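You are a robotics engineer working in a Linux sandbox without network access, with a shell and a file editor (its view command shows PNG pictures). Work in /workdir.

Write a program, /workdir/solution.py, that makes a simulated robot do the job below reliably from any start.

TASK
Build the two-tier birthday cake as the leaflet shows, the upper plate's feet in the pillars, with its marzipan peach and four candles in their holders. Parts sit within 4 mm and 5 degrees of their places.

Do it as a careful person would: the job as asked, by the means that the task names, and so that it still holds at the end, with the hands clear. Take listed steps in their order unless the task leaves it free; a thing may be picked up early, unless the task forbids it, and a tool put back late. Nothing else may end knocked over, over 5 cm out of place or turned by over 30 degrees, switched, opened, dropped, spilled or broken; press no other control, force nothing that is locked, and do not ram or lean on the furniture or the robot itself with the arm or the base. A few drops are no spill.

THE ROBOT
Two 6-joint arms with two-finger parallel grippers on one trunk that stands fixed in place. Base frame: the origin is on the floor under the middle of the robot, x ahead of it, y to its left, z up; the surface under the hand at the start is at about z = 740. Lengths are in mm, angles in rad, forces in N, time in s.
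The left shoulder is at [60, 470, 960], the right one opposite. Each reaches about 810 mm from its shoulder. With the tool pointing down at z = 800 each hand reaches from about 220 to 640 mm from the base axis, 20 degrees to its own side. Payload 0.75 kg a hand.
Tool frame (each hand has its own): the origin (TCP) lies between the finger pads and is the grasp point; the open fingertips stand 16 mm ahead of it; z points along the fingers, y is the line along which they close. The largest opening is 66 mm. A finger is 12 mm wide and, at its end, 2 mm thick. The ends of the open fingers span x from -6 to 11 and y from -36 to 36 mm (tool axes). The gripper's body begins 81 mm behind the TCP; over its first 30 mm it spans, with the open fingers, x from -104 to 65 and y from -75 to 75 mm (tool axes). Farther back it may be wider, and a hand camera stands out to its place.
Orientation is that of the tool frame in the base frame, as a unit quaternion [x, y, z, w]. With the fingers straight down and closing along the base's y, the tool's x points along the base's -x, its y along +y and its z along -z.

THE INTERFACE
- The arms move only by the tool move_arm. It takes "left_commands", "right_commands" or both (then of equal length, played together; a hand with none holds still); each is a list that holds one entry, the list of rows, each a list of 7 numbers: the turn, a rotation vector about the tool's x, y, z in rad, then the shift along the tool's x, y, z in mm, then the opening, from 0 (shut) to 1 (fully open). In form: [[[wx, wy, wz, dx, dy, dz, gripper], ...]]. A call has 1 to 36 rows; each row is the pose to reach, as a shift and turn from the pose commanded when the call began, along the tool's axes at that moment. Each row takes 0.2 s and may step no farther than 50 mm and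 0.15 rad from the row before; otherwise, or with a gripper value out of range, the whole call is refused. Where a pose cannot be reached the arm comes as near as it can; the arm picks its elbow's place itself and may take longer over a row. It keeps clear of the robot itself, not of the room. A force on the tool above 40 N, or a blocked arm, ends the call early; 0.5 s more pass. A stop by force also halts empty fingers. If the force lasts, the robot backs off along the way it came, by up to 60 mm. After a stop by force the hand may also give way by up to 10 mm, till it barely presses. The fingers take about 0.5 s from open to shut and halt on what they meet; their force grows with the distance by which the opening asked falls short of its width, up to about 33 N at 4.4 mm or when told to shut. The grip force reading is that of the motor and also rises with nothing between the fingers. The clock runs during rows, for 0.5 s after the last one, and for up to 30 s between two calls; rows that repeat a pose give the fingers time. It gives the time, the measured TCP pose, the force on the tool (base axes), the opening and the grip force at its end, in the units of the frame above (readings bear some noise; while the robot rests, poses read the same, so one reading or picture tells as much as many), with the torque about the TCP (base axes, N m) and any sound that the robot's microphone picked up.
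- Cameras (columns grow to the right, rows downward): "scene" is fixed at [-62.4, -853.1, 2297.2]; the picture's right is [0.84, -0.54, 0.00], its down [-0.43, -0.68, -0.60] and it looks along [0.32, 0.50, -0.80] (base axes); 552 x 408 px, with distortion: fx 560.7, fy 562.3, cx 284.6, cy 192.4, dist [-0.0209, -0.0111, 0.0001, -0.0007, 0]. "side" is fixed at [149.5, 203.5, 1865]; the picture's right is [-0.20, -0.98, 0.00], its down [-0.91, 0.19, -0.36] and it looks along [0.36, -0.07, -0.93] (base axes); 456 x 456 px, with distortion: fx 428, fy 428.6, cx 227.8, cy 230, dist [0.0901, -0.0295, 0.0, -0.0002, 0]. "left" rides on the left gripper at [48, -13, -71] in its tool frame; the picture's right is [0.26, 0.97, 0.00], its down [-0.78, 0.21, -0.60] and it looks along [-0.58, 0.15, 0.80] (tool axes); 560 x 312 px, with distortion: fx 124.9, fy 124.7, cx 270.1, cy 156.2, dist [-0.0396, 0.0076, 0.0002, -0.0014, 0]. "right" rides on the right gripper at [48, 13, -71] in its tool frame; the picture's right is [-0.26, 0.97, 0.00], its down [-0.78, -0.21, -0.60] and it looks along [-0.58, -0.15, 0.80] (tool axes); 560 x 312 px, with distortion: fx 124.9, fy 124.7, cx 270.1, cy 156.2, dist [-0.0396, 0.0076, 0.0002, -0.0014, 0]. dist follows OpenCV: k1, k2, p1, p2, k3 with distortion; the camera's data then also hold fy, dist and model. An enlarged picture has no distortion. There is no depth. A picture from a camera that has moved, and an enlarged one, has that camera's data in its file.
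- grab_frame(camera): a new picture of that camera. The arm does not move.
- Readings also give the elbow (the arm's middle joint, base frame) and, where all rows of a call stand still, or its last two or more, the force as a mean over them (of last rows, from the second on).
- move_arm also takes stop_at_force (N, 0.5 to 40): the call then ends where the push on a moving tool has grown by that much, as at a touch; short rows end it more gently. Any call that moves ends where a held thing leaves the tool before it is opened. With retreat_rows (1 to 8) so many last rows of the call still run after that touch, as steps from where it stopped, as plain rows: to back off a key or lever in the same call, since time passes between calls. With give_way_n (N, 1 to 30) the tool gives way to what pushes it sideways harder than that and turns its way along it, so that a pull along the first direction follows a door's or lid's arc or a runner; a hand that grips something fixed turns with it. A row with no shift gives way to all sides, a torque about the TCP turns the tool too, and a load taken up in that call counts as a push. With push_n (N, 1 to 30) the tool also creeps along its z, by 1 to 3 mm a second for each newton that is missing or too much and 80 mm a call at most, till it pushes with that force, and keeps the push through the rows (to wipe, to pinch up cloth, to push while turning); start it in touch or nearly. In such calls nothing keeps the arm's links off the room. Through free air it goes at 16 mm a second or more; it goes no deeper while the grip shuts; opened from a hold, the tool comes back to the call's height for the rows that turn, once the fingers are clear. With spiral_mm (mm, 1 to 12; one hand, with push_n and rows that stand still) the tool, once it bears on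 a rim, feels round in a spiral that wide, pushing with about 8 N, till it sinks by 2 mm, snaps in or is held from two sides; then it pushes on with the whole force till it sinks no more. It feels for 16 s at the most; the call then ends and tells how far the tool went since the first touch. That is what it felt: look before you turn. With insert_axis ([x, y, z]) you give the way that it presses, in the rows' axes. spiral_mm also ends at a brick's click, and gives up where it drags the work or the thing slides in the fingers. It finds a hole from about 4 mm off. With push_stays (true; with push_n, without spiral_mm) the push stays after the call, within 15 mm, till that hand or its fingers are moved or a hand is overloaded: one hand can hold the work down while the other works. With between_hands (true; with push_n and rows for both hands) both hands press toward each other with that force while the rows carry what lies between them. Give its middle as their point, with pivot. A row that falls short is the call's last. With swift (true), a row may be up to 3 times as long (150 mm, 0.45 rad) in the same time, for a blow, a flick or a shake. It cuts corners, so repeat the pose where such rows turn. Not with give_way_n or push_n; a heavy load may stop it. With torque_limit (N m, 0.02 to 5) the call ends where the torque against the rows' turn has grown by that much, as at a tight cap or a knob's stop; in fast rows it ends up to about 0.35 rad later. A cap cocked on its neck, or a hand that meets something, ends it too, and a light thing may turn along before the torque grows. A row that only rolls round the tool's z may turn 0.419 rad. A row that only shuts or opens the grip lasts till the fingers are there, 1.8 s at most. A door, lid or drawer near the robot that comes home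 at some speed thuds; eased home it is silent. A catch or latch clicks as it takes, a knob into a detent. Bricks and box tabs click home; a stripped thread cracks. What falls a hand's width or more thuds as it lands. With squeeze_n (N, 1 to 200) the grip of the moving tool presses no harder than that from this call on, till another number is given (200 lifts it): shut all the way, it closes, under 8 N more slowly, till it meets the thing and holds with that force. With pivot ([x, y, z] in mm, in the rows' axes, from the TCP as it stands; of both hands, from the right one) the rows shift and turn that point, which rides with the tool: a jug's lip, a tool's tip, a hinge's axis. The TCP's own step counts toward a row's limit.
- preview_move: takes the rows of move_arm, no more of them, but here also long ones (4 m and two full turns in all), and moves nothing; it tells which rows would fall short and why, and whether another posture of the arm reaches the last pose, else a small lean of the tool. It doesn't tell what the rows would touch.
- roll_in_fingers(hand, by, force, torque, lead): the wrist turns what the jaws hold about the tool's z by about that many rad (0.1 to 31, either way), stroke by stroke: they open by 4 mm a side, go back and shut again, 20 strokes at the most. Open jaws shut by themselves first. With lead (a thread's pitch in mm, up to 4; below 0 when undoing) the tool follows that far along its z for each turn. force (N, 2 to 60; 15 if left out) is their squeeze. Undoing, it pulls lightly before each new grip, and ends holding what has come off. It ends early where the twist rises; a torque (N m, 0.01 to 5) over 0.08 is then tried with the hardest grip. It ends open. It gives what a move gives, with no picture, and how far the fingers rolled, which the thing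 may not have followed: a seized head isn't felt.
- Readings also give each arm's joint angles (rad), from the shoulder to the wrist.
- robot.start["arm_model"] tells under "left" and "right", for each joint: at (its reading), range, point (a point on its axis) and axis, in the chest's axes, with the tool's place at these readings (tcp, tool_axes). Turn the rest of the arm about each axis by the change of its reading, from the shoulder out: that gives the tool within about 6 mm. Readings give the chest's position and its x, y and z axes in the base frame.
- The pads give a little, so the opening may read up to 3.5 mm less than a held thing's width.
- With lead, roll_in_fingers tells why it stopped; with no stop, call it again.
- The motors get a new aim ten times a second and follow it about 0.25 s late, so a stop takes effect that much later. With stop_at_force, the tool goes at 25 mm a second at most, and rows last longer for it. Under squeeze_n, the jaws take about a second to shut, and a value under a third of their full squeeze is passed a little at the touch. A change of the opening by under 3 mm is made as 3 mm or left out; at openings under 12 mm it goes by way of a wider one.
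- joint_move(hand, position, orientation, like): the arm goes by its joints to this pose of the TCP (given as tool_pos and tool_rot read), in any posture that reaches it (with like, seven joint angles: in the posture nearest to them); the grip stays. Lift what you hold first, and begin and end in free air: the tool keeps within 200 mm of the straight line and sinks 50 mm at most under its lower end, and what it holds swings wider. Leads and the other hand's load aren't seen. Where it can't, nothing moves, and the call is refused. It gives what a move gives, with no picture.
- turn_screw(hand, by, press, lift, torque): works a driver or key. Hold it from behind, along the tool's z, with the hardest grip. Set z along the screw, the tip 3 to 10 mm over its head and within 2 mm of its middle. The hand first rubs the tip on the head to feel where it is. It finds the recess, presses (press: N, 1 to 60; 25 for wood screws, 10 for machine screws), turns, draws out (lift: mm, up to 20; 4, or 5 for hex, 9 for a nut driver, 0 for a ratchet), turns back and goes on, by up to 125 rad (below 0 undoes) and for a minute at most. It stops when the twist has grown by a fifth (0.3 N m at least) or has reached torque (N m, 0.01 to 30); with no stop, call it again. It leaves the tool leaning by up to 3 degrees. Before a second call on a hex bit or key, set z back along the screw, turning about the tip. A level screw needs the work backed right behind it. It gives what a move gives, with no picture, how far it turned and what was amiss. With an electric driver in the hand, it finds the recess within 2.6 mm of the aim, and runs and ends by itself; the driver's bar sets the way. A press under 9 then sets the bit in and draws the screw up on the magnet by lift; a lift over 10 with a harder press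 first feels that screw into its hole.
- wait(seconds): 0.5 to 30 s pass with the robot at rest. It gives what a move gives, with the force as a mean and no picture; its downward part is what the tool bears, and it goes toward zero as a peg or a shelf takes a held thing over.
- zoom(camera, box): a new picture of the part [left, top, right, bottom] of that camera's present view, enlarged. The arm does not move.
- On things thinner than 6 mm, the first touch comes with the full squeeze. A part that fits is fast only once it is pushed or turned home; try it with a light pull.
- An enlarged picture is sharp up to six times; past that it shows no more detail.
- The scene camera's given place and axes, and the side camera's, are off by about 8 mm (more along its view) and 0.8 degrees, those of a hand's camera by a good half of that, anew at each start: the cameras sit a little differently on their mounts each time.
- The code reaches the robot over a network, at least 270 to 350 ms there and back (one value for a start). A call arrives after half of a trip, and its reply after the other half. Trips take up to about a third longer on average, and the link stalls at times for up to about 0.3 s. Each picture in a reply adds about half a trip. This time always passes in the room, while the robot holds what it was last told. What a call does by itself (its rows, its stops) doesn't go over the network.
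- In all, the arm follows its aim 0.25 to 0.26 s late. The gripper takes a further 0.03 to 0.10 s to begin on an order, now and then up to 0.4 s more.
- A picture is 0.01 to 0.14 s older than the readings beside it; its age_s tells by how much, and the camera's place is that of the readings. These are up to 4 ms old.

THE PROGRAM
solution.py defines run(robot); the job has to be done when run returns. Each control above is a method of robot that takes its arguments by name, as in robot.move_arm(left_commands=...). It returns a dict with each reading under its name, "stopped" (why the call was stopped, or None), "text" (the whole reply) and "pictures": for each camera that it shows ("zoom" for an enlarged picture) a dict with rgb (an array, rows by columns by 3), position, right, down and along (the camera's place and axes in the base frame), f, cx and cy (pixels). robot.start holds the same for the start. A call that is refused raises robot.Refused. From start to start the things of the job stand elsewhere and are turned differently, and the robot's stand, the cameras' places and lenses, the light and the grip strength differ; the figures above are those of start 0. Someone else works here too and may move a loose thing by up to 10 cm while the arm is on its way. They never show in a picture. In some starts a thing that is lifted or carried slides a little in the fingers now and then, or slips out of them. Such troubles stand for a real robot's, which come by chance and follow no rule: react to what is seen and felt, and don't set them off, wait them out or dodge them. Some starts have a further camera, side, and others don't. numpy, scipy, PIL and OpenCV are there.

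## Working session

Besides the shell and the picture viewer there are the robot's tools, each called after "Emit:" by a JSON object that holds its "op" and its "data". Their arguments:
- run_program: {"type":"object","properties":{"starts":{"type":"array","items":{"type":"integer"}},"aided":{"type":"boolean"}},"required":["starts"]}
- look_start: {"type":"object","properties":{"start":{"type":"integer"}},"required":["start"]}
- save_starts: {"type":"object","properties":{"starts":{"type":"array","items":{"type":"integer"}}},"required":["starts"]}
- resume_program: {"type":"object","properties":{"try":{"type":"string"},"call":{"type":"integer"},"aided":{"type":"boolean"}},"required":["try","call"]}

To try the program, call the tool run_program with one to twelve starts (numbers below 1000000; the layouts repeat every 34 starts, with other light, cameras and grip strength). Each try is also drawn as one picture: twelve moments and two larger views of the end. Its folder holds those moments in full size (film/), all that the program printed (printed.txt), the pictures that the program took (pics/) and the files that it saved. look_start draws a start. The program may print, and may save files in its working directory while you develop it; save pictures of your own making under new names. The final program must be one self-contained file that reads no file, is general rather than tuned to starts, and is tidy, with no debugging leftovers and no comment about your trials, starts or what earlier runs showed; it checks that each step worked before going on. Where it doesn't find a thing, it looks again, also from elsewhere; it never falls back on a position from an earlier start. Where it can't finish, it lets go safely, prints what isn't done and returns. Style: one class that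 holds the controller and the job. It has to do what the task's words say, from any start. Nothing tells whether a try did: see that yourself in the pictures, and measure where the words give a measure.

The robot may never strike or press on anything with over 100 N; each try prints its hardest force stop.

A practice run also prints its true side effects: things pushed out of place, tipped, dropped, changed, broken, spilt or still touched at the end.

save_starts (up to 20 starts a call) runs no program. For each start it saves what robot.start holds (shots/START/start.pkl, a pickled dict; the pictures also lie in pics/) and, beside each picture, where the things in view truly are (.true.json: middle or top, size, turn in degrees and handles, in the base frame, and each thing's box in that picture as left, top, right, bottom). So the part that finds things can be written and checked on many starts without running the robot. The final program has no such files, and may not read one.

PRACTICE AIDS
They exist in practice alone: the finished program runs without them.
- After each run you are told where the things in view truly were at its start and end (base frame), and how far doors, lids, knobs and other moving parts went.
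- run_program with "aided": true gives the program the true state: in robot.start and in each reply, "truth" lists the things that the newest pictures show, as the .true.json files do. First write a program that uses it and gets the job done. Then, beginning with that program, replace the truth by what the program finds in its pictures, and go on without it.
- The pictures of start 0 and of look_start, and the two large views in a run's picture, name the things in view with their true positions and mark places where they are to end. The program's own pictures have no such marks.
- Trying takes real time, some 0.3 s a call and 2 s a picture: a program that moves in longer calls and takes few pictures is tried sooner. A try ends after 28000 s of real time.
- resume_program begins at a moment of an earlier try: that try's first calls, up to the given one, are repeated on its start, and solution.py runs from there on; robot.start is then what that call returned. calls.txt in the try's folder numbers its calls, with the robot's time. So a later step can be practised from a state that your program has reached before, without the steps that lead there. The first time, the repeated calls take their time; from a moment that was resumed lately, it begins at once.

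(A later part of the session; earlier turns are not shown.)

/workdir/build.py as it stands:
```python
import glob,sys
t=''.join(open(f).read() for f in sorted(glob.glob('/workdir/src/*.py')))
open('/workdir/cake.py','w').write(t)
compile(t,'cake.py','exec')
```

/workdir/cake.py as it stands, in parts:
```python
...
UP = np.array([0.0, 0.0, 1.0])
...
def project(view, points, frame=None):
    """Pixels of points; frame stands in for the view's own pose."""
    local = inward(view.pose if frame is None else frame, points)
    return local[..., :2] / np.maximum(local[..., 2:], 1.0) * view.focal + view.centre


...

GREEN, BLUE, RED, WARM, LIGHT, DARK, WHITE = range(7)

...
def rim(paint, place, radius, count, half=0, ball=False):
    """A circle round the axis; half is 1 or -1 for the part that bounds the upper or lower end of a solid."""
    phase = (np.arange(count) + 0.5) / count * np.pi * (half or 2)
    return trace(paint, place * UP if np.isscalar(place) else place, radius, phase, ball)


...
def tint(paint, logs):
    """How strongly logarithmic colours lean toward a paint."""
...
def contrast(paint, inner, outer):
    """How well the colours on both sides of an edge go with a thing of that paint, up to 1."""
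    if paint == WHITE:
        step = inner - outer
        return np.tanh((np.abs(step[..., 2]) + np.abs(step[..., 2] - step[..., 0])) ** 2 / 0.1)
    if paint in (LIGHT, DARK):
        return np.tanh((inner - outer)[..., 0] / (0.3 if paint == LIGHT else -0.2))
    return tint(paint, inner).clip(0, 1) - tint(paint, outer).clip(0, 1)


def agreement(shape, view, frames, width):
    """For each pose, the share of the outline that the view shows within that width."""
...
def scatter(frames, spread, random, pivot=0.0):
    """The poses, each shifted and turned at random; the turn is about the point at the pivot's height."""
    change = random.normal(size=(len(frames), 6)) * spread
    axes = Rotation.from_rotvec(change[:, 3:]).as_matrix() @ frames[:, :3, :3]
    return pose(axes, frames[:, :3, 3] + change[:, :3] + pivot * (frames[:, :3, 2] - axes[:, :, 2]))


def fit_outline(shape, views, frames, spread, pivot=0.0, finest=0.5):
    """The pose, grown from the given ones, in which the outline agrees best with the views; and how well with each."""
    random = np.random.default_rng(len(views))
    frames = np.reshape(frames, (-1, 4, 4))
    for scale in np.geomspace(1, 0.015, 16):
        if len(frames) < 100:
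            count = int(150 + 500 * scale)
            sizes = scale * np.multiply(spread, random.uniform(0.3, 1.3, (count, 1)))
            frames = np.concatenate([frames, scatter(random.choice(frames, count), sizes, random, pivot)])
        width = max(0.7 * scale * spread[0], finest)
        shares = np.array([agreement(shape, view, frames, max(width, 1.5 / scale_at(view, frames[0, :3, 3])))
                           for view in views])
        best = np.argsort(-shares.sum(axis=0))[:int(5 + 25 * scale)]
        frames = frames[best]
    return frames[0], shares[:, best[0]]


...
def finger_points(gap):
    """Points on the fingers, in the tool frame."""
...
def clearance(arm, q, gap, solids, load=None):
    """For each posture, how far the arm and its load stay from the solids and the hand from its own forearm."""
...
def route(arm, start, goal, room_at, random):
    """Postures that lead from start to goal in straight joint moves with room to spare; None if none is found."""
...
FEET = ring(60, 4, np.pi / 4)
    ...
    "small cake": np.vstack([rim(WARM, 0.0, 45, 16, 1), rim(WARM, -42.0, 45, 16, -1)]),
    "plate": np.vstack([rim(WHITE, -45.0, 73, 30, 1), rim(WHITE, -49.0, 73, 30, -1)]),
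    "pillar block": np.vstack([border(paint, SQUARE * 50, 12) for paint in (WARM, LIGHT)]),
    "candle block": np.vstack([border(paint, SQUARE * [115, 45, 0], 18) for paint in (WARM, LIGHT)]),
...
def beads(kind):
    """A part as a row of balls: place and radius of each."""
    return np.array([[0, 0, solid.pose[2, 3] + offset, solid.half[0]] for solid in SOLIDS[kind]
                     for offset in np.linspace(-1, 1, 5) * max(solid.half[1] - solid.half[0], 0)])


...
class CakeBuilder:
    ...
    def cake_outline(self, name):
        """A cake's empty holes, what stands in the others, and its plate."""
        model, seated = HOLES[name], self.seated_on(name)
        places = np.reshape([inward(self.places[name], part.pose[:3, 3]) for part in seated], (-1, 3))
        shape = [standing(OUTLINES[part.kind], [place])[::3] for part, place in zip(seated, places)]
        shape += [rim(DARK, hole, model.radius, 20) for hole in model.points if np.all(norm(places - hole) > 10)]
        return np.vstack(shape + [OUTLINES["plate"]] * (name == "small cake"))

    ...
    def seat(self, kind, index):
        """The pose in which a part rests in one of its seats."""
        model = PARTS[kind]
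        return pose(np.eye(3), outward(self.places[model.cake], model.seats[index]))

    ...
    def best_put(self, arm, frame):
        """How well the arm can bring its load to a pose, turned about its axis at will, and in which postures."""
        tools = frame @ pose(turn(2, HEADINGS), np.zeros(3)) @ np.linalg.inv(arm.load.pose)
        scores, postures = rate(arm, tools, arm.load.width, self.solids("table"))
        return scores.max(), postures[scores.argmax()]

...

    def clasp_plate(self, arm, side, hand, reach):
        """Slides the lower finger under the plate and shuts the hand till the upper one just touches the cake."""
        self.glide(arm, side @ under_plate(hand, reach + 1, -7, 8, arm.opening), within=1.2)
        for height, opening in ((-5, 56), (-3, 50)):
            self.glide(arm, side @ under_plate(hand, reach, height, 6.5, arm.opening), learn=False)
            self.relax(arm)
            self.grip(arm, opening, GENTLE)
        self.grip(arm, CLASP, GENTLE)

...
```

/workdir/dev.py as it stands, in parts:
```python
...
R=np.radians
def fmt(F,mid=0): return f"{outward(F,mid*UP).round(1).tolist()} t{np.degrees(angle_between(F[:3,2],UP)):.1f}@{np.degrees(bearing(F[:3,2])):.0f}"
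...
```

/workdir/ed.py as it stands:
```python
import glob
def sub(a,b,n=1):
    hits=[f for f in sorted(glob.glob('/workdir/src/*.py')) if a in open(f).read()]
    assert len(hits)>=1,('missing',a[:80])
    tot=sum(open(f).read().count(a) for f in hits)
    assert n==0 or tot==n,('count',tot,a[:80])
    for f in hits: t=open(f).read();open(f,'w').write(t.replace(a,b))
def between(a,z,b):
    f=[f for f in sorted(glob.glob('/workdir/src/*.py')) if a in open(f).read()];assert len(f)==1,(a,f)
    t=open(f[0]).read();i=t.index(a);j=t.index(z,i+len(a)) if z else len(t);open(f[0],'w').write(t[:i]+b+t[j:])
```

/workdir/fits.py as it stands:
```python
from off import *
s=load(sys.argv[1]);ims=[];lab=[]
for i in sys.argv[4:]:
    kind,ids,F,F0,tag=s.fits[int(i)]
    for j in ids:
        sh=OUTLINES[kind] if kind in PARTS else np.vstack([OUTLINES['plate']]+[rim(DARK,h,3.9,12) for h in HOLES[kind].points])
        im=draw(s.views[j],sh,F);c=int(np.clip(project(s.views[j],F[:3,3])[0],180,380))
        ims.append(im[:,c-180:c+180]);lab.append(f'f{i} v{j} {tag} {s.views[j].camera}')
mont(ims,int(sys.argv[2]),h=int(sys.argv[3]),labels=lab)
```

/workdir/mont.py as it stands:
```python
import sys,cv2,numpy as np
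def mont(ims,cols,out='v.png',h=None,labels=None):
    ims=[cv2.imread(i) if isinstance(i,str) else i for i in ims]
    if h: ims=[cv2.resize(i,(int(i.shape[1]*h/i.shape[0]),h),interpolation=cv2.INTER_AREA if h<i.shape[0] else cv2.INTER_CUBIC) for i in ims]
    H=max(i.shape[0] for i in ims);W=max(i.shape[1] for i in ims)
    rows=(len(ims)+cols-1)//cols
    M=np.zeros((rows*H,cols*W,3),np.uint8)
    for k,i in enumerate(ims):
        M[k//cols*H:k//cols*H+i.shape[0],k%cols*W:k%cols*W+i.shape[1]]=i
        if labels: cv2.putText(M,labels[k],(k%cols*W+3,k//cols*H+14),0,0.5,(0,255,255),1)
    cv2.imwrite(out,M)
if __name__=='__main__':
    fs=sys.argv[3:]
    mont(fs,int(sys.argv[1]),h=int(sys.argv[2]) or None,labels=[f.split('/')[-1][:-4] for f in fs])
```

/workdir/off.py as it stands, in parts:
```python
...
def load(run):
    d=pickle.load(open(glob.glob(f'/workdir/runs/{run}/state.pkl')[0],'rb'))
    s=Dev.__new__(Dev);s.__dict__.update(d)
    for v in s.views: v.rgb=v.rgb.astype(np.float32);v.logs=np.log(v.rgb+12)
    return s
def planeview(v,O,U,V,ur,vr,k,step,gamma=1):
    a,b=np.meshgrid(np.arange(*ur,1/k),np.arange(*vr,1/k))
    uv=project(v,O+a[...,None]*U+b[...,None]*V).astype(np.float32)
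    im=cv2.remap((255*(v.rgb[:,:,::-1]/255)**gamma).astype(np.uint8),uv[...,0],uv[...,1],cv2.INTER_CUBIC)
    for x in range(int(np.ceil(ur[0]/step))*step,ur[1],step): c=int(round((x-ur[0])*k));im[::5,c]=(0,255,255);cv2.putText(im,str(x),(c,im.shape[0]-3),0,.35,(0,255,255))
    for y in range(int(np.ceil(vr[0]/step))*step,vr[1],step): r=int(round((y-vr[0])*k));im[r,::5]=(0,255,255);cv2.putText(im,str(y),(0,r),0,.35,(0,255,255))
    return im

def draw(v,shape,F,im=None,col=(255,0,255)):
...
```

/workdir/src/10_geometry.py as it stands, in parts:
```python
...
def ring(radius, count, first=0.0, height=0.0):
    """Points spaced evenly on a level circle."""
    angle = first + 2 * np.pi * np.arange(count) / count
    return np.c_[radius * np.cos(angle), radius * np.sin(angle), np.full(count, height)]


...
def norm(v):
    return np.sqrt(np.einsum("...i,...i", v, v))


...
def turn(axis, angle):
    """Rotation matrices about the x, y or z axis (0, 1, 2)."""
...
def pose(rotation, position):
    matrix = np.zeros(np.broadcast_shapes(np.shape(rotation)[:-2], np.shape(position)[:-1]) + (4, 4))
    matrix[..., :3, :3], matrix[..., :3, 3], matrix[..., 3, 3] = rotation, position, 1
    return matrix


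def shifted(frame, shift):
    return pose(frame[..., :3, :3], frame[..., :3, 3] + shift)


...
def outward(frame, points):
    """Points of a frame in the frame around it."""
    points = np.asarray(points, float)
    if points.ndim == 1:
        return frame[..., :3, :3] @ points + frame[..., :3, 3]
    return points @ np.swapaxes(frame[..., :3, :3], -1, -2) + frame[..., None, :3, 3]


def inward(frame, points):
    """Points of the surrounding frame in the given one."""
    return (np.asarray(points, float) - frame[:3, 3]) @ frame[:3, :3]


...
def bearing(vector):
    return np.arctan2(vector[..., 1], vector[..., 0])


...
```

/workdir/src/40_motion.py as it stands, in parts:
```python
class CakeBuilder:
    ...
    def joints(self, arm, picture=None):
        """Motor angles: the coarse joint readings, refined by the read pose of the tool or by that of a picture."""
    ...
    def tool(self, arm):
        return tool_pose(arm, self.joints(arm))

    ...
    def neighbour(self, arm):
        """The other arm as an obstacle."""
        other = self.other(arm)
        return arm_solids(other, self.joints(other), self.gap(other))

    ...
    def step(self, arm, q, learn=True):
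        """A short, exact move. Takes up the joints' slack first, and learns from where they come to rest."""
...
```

```bash
cd /workdir && grep -v '   at ' runs/031_start7/log.txt | awk '/PLATE/{p=1} p||/study|calib/' | cut -c1-200 | head -70
```

```text
#126 v34 calibrated 26 0.31 [array([583.39,  30.69]), array([633.05, 401.06])]
#192 v48  f0 study peach [470.8, -380.6, 753.3] t37.8@104 [0.46 0.68] d [0.8 1.2 0.3]
#192 v48  f1 study peach [470.8, -380.7, 753.2] t72.9@106 [0.54 0.81] d global
#200 v50  f2 study holder [440.6, -26.2, 747.9] t23.4@134 [0.25 0.22] d [ 0.6 -1.9  0.4]
#200 v50  f3 study holder [440.7, -25.0, 747.6] t90.1@-79 [0.57 0.67] d global
#207 v52  f4 study holder [401.4, -106.7, 742.0] t15.2@117 [0.23 0.21] d [-1.1 -2.4 -5.5]
#207 v52  f5 study holder [400.8, -106.6, 747.2] t90.8@-156 [0.68 0.7 ] d global
#215 v54  f6 study holder [585.7, -420.5, 749.5] t6.7@-70 [0.25 0.21] d [0.7 1.3 2. ]
#215 v54  f7 study holder [587.3, -421.4, 749.1] t89.0@42 [0.71 0.66] d global
#225 v56  f8 study holder [573.2, -100.8, 749.1] t20.1@80 [0.23 0.  ] d [ 0.7 -1.5  1.6]
#225 v56  f9 study holder [563.8, -117.5, 773.6] t157.9@-47 [0.26 0.27] d global
#229 v57  f10 study holder [572.8, -101.4, 750.0] t19.3@81 [0.24 0.   0.  ] d [ 0.3 -2.1  2.5]
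#229 v57  f11 study holder [563.7, -117.8, 774.0] t158.0@-47 [0.26 0.25 0.11] d global
#236 v59  f12 study holder [527.5, -41.8, 830.5] t0.0@0 [0. 0.] d [0. 0. 0.]
#236 v59  f13 study holder [514.5, -84.5, 824.7] t87.7@31 [0.   0.19] d global
#484 v93 PLATE -1 head -24->-76 twist 0 worth 2.17 [632.83 401.23 832.33]
#488 v94  track large cake [0.18 0.64 0.   0.13] [0.71]
  #510 STOP stopped in row 3 (left hand): the held thing left the tool; the commanded pose is now the measured one
#511 v94  clasp 44.9 2.2
  #535 STOP stopped in row 3 (left hand): the held thing left the tool; the commanded pose is now the measured one
#536 v95  clasp 45.8 2.7
#563 v97  f30 plate [594.0, 28.6, 944.7] t0.7@-153 in tool [ -5.09 -17.69  34.46] [-8.39  7.81  4.16 -0.44  1.08  0.39] [0.51]
#567 v98  f31 plate [584.9, 31.6, 933.9] t0.3@10 in tool [ -6.53 -16.44  33.8 ] [-1.44  1.25 -0.66 -0.01 -0.26  0.03] [0.52]
#595 v100  track small cake [-10.69  -0.38   8.27   0.86] [0.73 0.66]
#602 v102  track small cake [ 0.27 -0.39 -0.04  0.19] [0.78 0.67]
#602 v102 PLATE 1 head -12->-13 twist 0 worth 2.26 [573.24  29.55 928.41]
  #632 STOP stopped in row 3 (left hand): the held thing left the tool; the commanded pose is now the measured one
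#633 v102  clasp 45.2 2.0
#650 v104  f32 plate [587.2, 35.7, 943.9] t2.6@-23 in tool [ 9.34 20.32 33.53] [ 6.04 -5.18  2.23  2.42 -0.27  0.25] [0.59]
#653 v105  f33 plate [584.4, 31.4, 935.1] t1.0@-73 in tool [10.98 18.77 34.05] [ 1.64 -1.55  0.53  0.26  0.47  1.12] [0.59]
#684 v107  track small cake [-2.15 -7.56  8.19 -0.48] [0.75 0.7 ]
#691 v109  track small cake [ 0.23 -0.05  0.31  0.14] [0.69 0.75]
#691 v109 PLATE 1 head -12->-12 twist 0 worth 2.25 [581.74  22.71 928.68]
  #718 STOP stopped in row 3 (left hand): the held thing left the tool; the commanded pose is now the measured one
#719 v109  clasp 45.2 2.0
#733 v111  f34 plate [588.7, 34.1, 943.8] t2.4@-50 in tool [ 7.96 18.61 35.79] [ 4.66 -6.89  4.49  1.93 -0.06  1.64] [0.58]
#735 v112  f35 plate [583.3, 29.0, 937.0] t1.5@37 in tool [ 6.61 19.03 35.07] [-1.34  0.42 -0.72  0.71  0.06 -1.12] [0.58]
#764 v114  track small cake [-2.18 -4.86  8.21 -0.81] [0.75 0.65]
#771 v116  track small cake [0.17 0.   0.25 0.32] [0.82 0.71]
#771 v116 PLATE 1 head -12->-12 twist 0 worth 2.25 [581.65  25.46 928.64]
  #799 STOP stopped in row 3 (left hand): the held thing left the tool; the commanded pose is now the measured one
#800 v116  clasp 44.7 2.4
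#817 v118  f36 plate [590.4, 32.9, 942.3] t1.2@145 in tool [ 7.82 17.26 37.59] [ 4.52 -8.24  6.29 -1.03 -1.78 -0.42] [0.55]
#820 v119  f37 plate [584.2, 30.2, 936.7] t0.2@-124 in tool [ 8.1  18.01 38.1 ] [ 0.28  0.74  0.5  -0.21  0.37 -0.12] [0.58]
#853 v121  track small cake [-6.88 -6.66  7.79 -0.09] [0.79 0.72]
#853 v121 SETBACK the plate does not come to rest in the pillars ['stack']
#866 v123  track large cake [-1.03 -3.31 -6.3  -3.  ] [0.36 0.26]
#866 v123  f38 confirm pillar [623.0, -20.3, 844.3] t3.6@143 [0.3  0.22] d [-0.1 -2.2  0.1]
#866 v123  f39 confirm pillar [627.5, 67.3, 845.4] t3.9@99 [0.71 0.06] d [0.9 0.7 1.7]
#866 v123  f40 confirm pillar [531.4, -12.6, 843.0] t8.3@118 [0.19 0.34] d [-6.3  0.6 -0.9]
#881 v125  f41 study pillar [540.0, -11.7, 847.8] t5.9@-143 [0.54 0.27] d [8.6 1.  4.8]
#881 v125  f42 study pillar [541.4, 40.0, 861.0] t84.4@122 [0.4  0.32] d global
#886 v126  f43 study pillar [539.6, -11.4, 847.8] t5.5@-130 [0.52 0.27 0.36] d [8.2 1.2 4.8]
#886 v126  f44 study pillar [527.3, -36.9, 846.7] t97.3@-86 [0.22 0.33 0.32] d global
#890 v127  f45 study pillar [523.1, -12.5, 841.3] t24.1@100 [0.26 0.38 0.36 0.17] d [-8.3  0.1 -1.7]
#890 v127  f46 study pillar [513.9, -36.9, 831.4] t82.3@-79 [0.28 0.33 0.28 0.33] d global
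#890 v127  f47 confirm pillar [541.5, 72.9, 848.3] t5.2@63 [0.51 0.41] d [-0.8 -0.1  4.6]
#905 v129  f48 study pillar [540.2, 72.8, 849.3] t1.4@68 [0.64 0.36] d [-1.3 -0.1  1. ]
#905 v129  f49 study pillar [540.4, 56.2, 871.2] t90.8@63 [0.39 0.28] d global
#911 v130  f50 study pillar [540.0, 73.9, 849.0] t5.8@133 [0.67 0.33 0.51] d [-1.5  1.   0.8]
#911 v130  f51 study pillar [542.4, 54.5, 864.6] t104.2@-161 [0.31 0.22 0.41] d global
#911 v130 PICK pillar left [540.0, 73.9, 849.0] t5.8@133 worth 0.83 w16.0 slope 9 inpart 15 head -47 camup False
#917 v131  f52 pick pillar [540.8, 71.4, 850.7] t5.8@133 [0.46] d [ 0.8 -2.5  1.6]
#927 v131  gap 14.5 27.8
#941 v131  release [284.0, 17.1, 752.5] t90.2@0
#953 v133  f53 study pillar [311.7, 16.7, 749.0] t91.3@2 [0.73 0.69] d [-0.2 -0.5 -3.4]
#953 v133  f54 study pillar [311.8, 16.7, 749.1] t91.3@2 [0.73 0.69] d global
#953 v133 PICK pillar left [311.8, 16.7, 749.1] t91.3@2 worth 1.10 w16.0 slope 71 inpart -5 head -77 camup False
#956 v134  f55 pick pillar [313.5, 17.0, 748.5] t91.3@2 [0.32] d [ 1.7  0.4 -0.6]
#970 v134  gap 14.5 27.8
```

```bash
cd /workdir && python3 fits.py 031_start7 4 312 11 30 31 33 37
```

```text
(no output)
```

View /workdir/v.png

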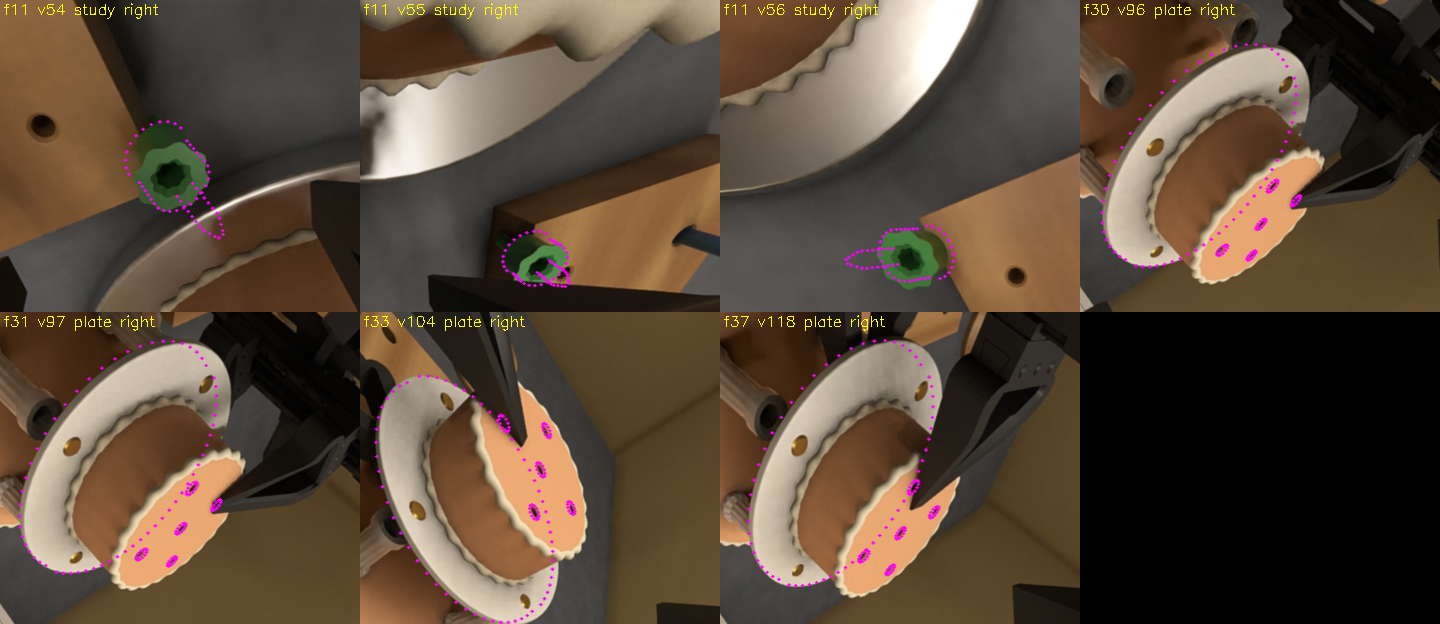

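```bash
cd /workdir && cat > t1.py <<'E'
from off import *
s=load('031_start7')
V=s.views[98:102]
F=pose(turn(2,0.),[573.24,29.55,928.41])
holes=lambda r,h=3.9:np.vstack([rim(DARK,p,h,20) for p in np.vstack([ring(r,4),np.zeros(3)])])
for r in (29,30,30.5,31,32):
    G,sh=fit_outline(holes(r),V,F,[2,2,2,.01,.01,.05]);print(r,sh,fmt(G))
G=fit_outline(holes(31),V,F,[2,2,2,.01,.01,.05])[0]
for z in (-44,-45,-46,-47,-48,-49,-50):
    print(z,[[round(float(np.mean([agreement(rim(WHITE,float(z),r,60,h),v,G[None],.6)[0] for v in V])),2) for r in (71,72,73,74)] for h in (1,-1)])
ims=[planeview(v,outward(G,[0,0,-45.]),G[:3,0],G[:3,1],(-80,80),(-80,80),3,20) for v in V[:3]]
mont(ims,3)
kind,ids,F,_,_=s.fits[31];v=s.views[ids[0]];sh=s.cake_outline('small cake')
T=v.tools['left'];E=T@pose((np.linalg.inv(T)@F)[:3,:3],[3.3,-25.5,30.3])
for w in (3,1.5,.7): print([agreement(x,v,np.array([F,E]),w) for x in (holes(31),OUTLINES['plate'])])
for sp in (2,1,.5):
    G,q=fit_outline(sh,[v],E,sp*np.repeat([1,.02],3));print((np.linalg.inv(T)@G)[:3,3],q)
E
python3 t1.py
```

```text
29 [0.67 0.62 0.69 0.66] [573.0, 30.0, 928.5] t2.2@139
30 [0.76 0.72 0.82 0.72] [572.9, 29.8, 928.5] t1.4@146
30.5 [0.8  0.76 0.86 0.75] [573.0, 29.8, 928.4] t1.1@163
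31 [0.81 0.78 0.87 0.76] [573.1, 29.8, 928.2] t0.7@144
32 [0.75 0.74 0.83 0.73] [573.2, 29.8, 928.2] t0.5@-49
-44 [[0.07, 0.17, 0.26, 0.25], [0.02, 0.28, 0.8, 0.74]]
-45 [[0.04, 0.1, 0.21, 0.27], [0.06, 0.47, 0.79, 0.74]]
-46 [[0.04, 0.05, 0.15, 0.25], [0.18, 0.56, 0.77, 0.74]]
-47 [[0.05, 0.04, 0.08, 0.2], [0.31, 0.59, 0.75, 0.7]]
-48 [[0.04, 0.05, 0.05, 0.13], [0.39, 0.61, 0.72, 0.64]]
-49 [[0.05, 0.04, 0.05, 0.09], [0.46, 0.62, 0.69, 0.49]]
-50 [[0.04, 0.05, 0.05, 0.06], [0.5, 0.63, 0.63, 0.35]]
[array([ 0.38, -0.04]), array([0.54, 0.48])]
[array([ 0.63, -0.09]), array([0.47, 0.35])]
[array([ 0.53, -0.07]), array([0.38, 0.25])]
[  1.59 -19.85  36.49] [0.44]
[  1.58 -19.54  34.32] [0.33]
[  1.92 -26.37  33.54] [0.18]
```

View /workdir/v.png

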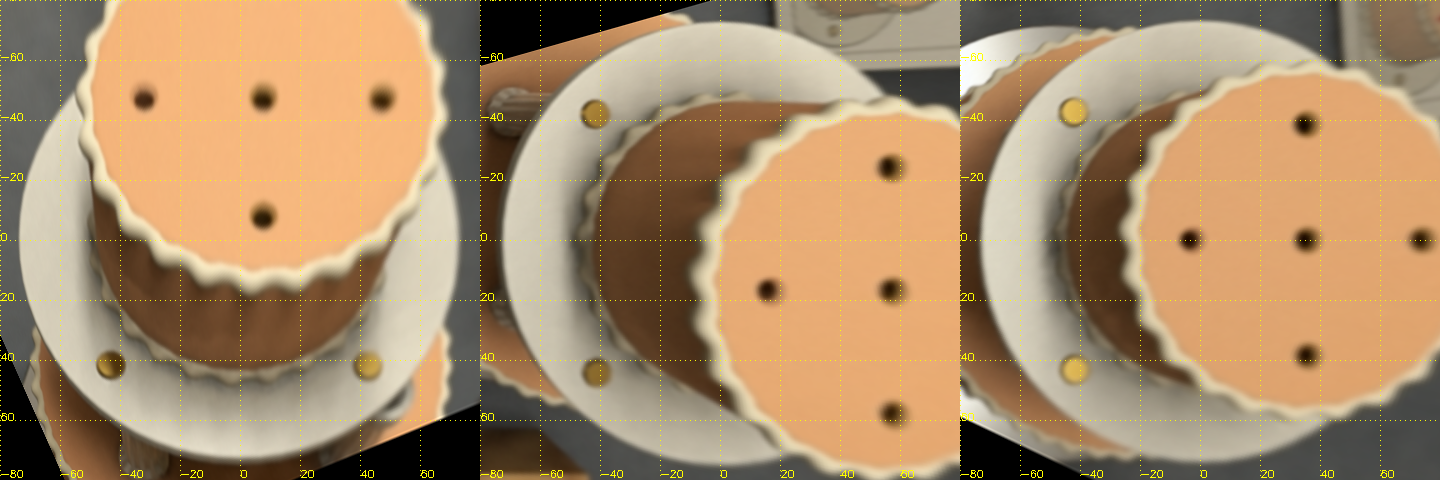

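```bash
cd /workdir && python3 - <<'E'
from ed import *
sub('''    "plate": np.vstack([rim(WHITE, -45.0, 73, 30, 1), rim(WHITE, -49.0, 73, 30, -1)]),
''','''    "plate": np.vstack([rim(PALE, -45.0, 73.2, 72)] + [rim(DARK, foot - 45 * UP, 5.0, 16) for foot in FEET]),
''')
sub("GREEN, BLUE, RED, WARM, LIGHT, DARK, WHITE = range(7)","GREEN, BLUE, RED, WARM, LIGHT, PALE, DARK, WHITE = range(8)")
between('''    if paint == WHITE:
        step''','''    return tint(paint, inner)''','''    step = inner - outer
    if paint == WHITE:
        return np.tanh((np.abs(step[..., 2]) + np.abs(step[..., 2] - step[..., 0])) ** 2 / 0.1)
    if paint == LIGHT:
        return np.tanh(step[..., 0] / 0.3)
    if paint in (PALE, DARK):
        return np.tanh(step[..., 2] / (0.3 if paint == PALE else -0.25)).clip(-0.3)
''')
sub('''            frames = np.concatenate([frames, scatter(random.choice(frames, count), sizes, random, pivot)])
''','''            parents, better, worse = (random.choice(frames[:len(frames) // part + 1], count) for part in (1, 2, 1))
            parents[::2] = (better @ np.linalg.inv(worse) @ parents)[::2]
            sizes[::2] /= 4
            frames = np.concatenate([frames, scatter(parents, sizes, random, pivot)])
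''')
sub("[:int(5 + 25 * scale)]","[:int(15 + 25 * scale)]")
sub("axes = Rotation.from_rotvec(change[:, 3:]).as_matrix() @ frames[:, :3, :3]","axes = (Rotation.from_rotvec(change[:, 3:]) * Rotation.from_matrix(frames[:, :3, :3])).as_matrix()")
E
python3 build.py; cat > t1.py <<'E'
from off import *
s=load('031_start7');sh=s.cake_outline('small cake')
for i in range(30,38):
  kind,ids,F,_,_=s.fits[i];v=s.views[ids[0]]
  T=v.tools['left'];L=np.linalg.inv(T)@F;E=T@pose(L[:3,:3],[3.3,25.5*np.sign(L[1,3]),30.3]);o=[]
  for sp in (5,4,3):
    t=time.time();G,q=fit_outline(sh,[v],E,sp*np.repeat([1,.02],3),-30);o+=[(np.linalg.inv(T)@G)[:3,3].round(1),fmt(G,-53),q]
  print(*o,round(time.time()-t,2))
E
python3 t1.py
```

```text
[ -7.6 -16.7  33.5] [597.3, 30.3, 890.6] t1.1@-173 [0.46] [ -7.7 -16.6  33.5] [597.2, 30.5, 890.6] t1.1@-162 [0.46] [ -7.4 -16.7  33.5] [596.9, 30.3, 890.7] t1.1@-163 [0.46] 0.36
[ -7.7 -16.5  33.6] [586.2, 33.2, 881.0] t1.2@-108 [0.43] [ -6.9 -16.3  33.2] [584.9, 32.0, 880.7] t0.4@56 [0.45] [ -6.8 -16.3  33.2] [584.7, 31.9, 880.8] t0.6@59 [0.45] 0.35
[12.7 18.7 35.3] [590.5, 39.1, 889.2] t1.0@-151 [0.51] [12.1 19.  34.2] [586.9, 40.3, 889.6] t2.8@-51 [0.5] [11.8 19.2 34.2] [586.7, 39.9, 889.8] t2.7@-50 [0.5] 0.35
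[10.3 19.4 34. ] [583.6, 30.8, 882.7] t0.6@-6 [0.53] [10.3 19.4 34. ] [583.6, 30.7, 882.8] t0.6@-5 [0.53] [10.5 19.3 34.1] [583.7, 31.0, 882.6] t0.7@-13 [0.53] 0.37
[ 8.7 18.5 36. ] [587.4, 36.2, 890.7] t2.4@-41 [0.5] [ 8.  18.9 35.8] [586.7, 35.6, 891.1] t2.7@-37 [0.49] [ 9.1 18.3 36. ] [587.8, 36.7, 890.5] t2.3@-49 [0.5] 0.37
[ 8.3 18.4 35.2] [583.6, 30.2, 883.3] t0.6@60 [0.5] [ 8.  18.6 35.2] [583.5, 30.0, 883.5] t0.6@58 [0.5] [ 8.5 18.3 35.3] [583.6, 30.3, 883.2] t0.6@55 [0.5] 0.36
[ 8.  17.5 37.5] [588.6, 34.3, 889.6] t2.3@-33 [0.47] [ 7.9 17.7 37.4] [588.4, 34.1, 889.7] t2.3@-33 [0.47] [ 8.9 16.8 38.6] [593.0, 33.1, 888.9] t1.7@155 [0.47] 0.36
[ 8.9 17.7 38.9] [585.5, 31.6, 883.4] t0.8@-121 [0.49] [ 8.8 17.8 38.8] [585.4, 31.5, 883.4] t0.9@-124 [0.49] [ 4.8 20.1 35.2] [580.9, 27.7, 885.7] t0.2@-112 [0.47] 0.35
```

```bash
cd /workdir && cat > t1.py <<'E'
from off import *
s=load('031_start7');sh=s.cake_outline('small cake');ims=[]
for i in (31,33):
  kind,ids,F,_,_=s.fits[i];v=s.views[ids[0]]
  T=v.tools['left'];L=np.linalg.inv(T)@F;E=T@pose(L[:3,:3],[3.3,25.5*np.sign(L[1,3]),30.3]);o=[]
  G,q=fit_outline(sh,[v],E,4*np.repeat([1,.02],3),-30)
  im=draw(v,sh,G)
  for p in project(v,outward(T,finger_points(45)[:48])): cv2.circle(im,tuple(p.round().astype(int).tolist()),1,(0,255,0),-1)
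  ims.append(im);print(v.pose[:3,3],v.focal,v.centre,norm(v.pose[:3,3]-G[:3,3]),(np.linalg.inv(T)@G)[:3,2])
  for part in (sh[:100],sh[100:]):
    H,q=fit_outline(part,[v],G,4*np.repeat([1,.02],3),-30);print(fmt(H),(np.linalg.inv(T)@H)[:3,3],q)
mont(ims,2,h=420)
E
python3 t1.py
```

```text
[ 370.35 -131.7  1042.18] [471.2 471.2] [341.  378.8] 291.1722334492098 [ 0.01 -1.    0.  ]
[578.9, 27.5, 936.9] t1.3@18 [  0.4  -19.27  36.24] [0.59]
[576.7, 26.6, 942.5] t2.8@-56 [  2.84 -24.83  36.56] [0.53]
[ 467.52 -180.31 1053.67] [402.2 402.2] [307.1 413. ] 268.3863089246857 [-0.01  1.    0.05]
[583.3, 29.1, 936.3] t0.9@174 [ 8.47 19.96 33.51] [0.68]
[581.6, 26.7, 941.1] t1.4@149 [ 5.79 24.75 32.55] [0.58]
```

View /workdir/v.png

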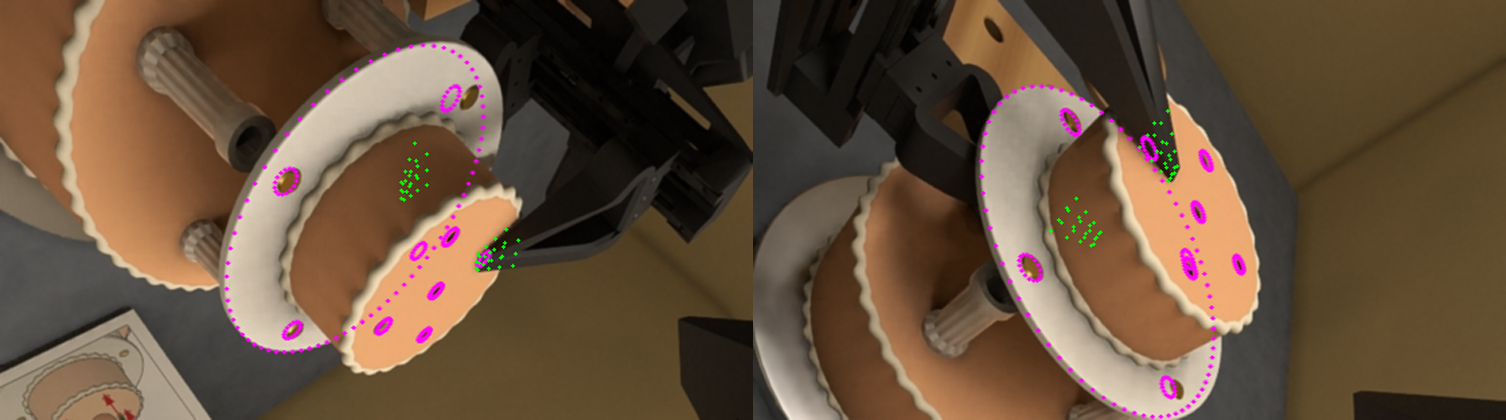

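```bash
cd /workdir && cat > t1.py <<'E'
from off import *
s=load('031_start7');sh=OUTLINES['plate'];ims=[]
own=[v for v in s.views if v.tag=='clasp_plate']
for n,v in enumerate(own):
  T=v.tools['left'];hand=np.sign(T[2,1]);o=[]
  yaw=[-128,-128,0,0,0][n]
  for r in (28,38,46):
    E=pose(turn(2,R(yaw)),outward(T,[3.3,25*hand,r]))
    G,q=fit_outline(sh,[v],E,5*np.repeat([1,.015],3),-45);o+=[inward(T,outward(G,-49*UP)).round(1),q]
  print('own',*o);ims.append(draw(v,sh,G))
for i in range(30,38):
  kind,ids,F,_,_=s.fits[i];v=s.views[ids[0]]
  T=v.tools['left'];L=np.linalg.inv(T)@F;E=T@pose(L[:3,:3],[3.3,25*np.sign(L[1,3]),30.3]);o=[]
  for sp in (4,3):
    G,q=fit_outline(sh,[v],E,sp*np.repeat([1,.02],3),-45);o+=[inward(T,outward(G,-49*UP)).round(1),fmt(G,-53),np.degrees(bearing(G[:3,0])).round(1),q]
  print(*o)
mont(ims,3,h=270)
E
python3 t1.py
```

```text
own [ 2.8 19.7 48.3] [0.41] [ 2.7 19.6 48.4] [0.41] [ 2.7 19.6 48.4] [0.41]
own [ 3.3 20.6 33.8] [0.41] [ 3.3 20.7 33.7] [0.41] [ 3.2 20.7 33.7] [0.41]
own [ -3.2 -31.3  37.6] [0.29] [ -5.3 -31.7  39.2] [0.28] [  3.6 -30.6  40.4] [0.27]
own [ -5.4 -38.5  37.9] [0.28] [ -4.7 -32.5  41.1] [0.29] [ -4.3 -31.6  36.9] [0.29]
own [ -5.1 -29.9  30.8] [0.28] [-15.8 -42.   40.6] [0.3] [ -3.9 -31.4  38.6] [0.29]
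[ 2.1 24.  34.4] [587.2, 26.9, 898.9] t3.1@-82 -88.5 [0.54] [ 2.4 23.9 34.6] [587.0, 26.6, 899.1] t3.0@-79 -88.4 [0.54]
[ 3.5 23.7 34.3] [574.8, 28.2, 889.9] t2.7@-55 -88.0 [0.54] [ 3.6 23.7 34.4] [574.8, 28.1, 890.0] t2.7@-55 -88.0 [0.54]
[  4.8 -23.   31.4] [584.0, 32.0, 896.5] t1.4@-29 -91.2 [0.61] [  5.2 -23.3  31.5] [584.1, 32.4, 896.3] t1.5@-30 -91.2 [0.61]
[  5.9 -24.3  31.8] [582.7, 26.1, 888.1] t1.5@150 -90.0 [0.58] [  5.8 -24.3  31.8] [582.7, 26.1, 888.0] t1.4@149 -90.0 [0.58]
[  3.3 -24.5  33.1] [585.2, 29.9, 896.7] t0.7@-50 -90.5 [0.59] [  3.2 -24.4  33.1] [585.1, 29.8, 896.8] t0.8@-43 -90.5 [0.59]
[  2.  -24.6  32.4] [580.8, 23.5, 889.4] t2.0@99 -91.1 [0.59] [  2.3 -24.7  32.5] [580.9, 23.7, 889.3] t2.0@104 -91.2 [0.59]
[  2.7 -25.3  33.4] [585.3, 28.7, 895.8] t0.3@-105 -90.9 [0.58] [  2.8 -25.4  33.5] [585.4, 28.8, 895.7] t0.3@-108 -90.8 [0.58]
[  1.3 -23.8  32.7] [576.8, 25.1, 890.9] t1.7@9 -90.1 [0.55] [  1.1 -23.7  32.6] [576.6, 24.9, 890.9] t1.7@10 -90.1 [0.55]
```

View /workdir/v.png

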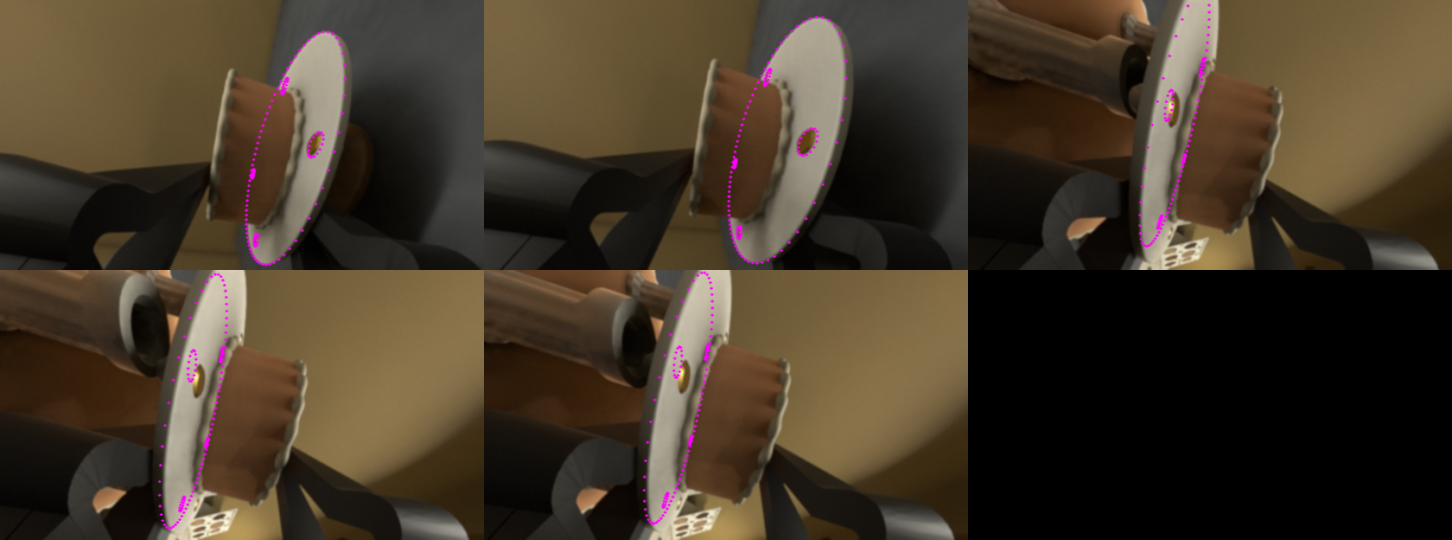

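```bash
cd /workdir && python3 fits.py 031_start13 4 280 18 19 20 28 31
```

```text
(no output)
```

View /workdir/v.png

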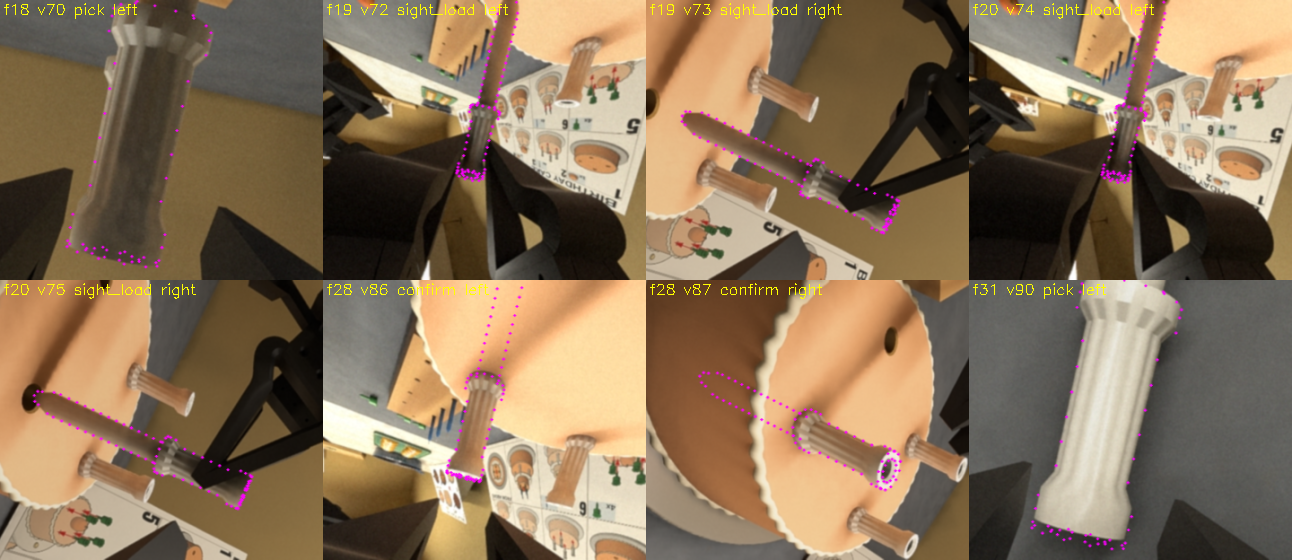

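```bash
cd /workdir
cat > t1.py <<'E'
from off import *
s=load('031_start13');arm=s.L
sc,Q=s.best_put(arm,shifted(s.seat('pillar',1),32*UP));print(sc,Q[2],s.joints(arm),s.joints(s.R),s.tool(s.R)[:3,3])
solids, gap = s.solids() + s.neighbour(arm), s.gap(arm)
load_ = np.c_[outward(arm.load.pose, beads(arm.load.kind)[:, :3]), beads(arm.load.kind)[:, 3]]
f=lambda q: clearance(arm, q, gap, solids, load_)
print(f(np.linspace(s.joints(arm),Q[2],20)))
for k in range(5):
    t=time.time();r=route(arm,s.joints(arm),Q[2],f,np.random.default_rng(k));print(None if r is None else len(r),time.time()-t)
E
python3 t1.py; ls runs/031_start7/*.pkl
```

```text
1.0 [ 0.43  0.75  1.23  1.23  1.05 -1.78] [ 1.15  0.64  1.55 -0.5   0.62 -2.41] [ 1.02  0.47  1.41  2.34 -0.24 -1.55] [ 433.41   62.18 1018.06]
[ 25.    18.6    5.62  -7.17  -6.9   -7.8  -21.2   -9.16 -12.49 -18.11  -7.55  -7.86  -1.15  -4.06  -8.09 -13.28 -19.6  -16.73  -1.85  15.  ]
None 3.8436379432678223
None 3.2950799465179443
None 3.565822124481201
None 3.0544464588165283
None 3.837883949279785
runs/031_start7/m1084.pkl
runs/031_start7/m236.pkl
runs/031_start7/m296.pkl
runs/031_start7/m357.pkl
runs/031_start7/m415.pkl
runs/031_start7/m472.pkl
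runs/031_start7/state.pkl
```

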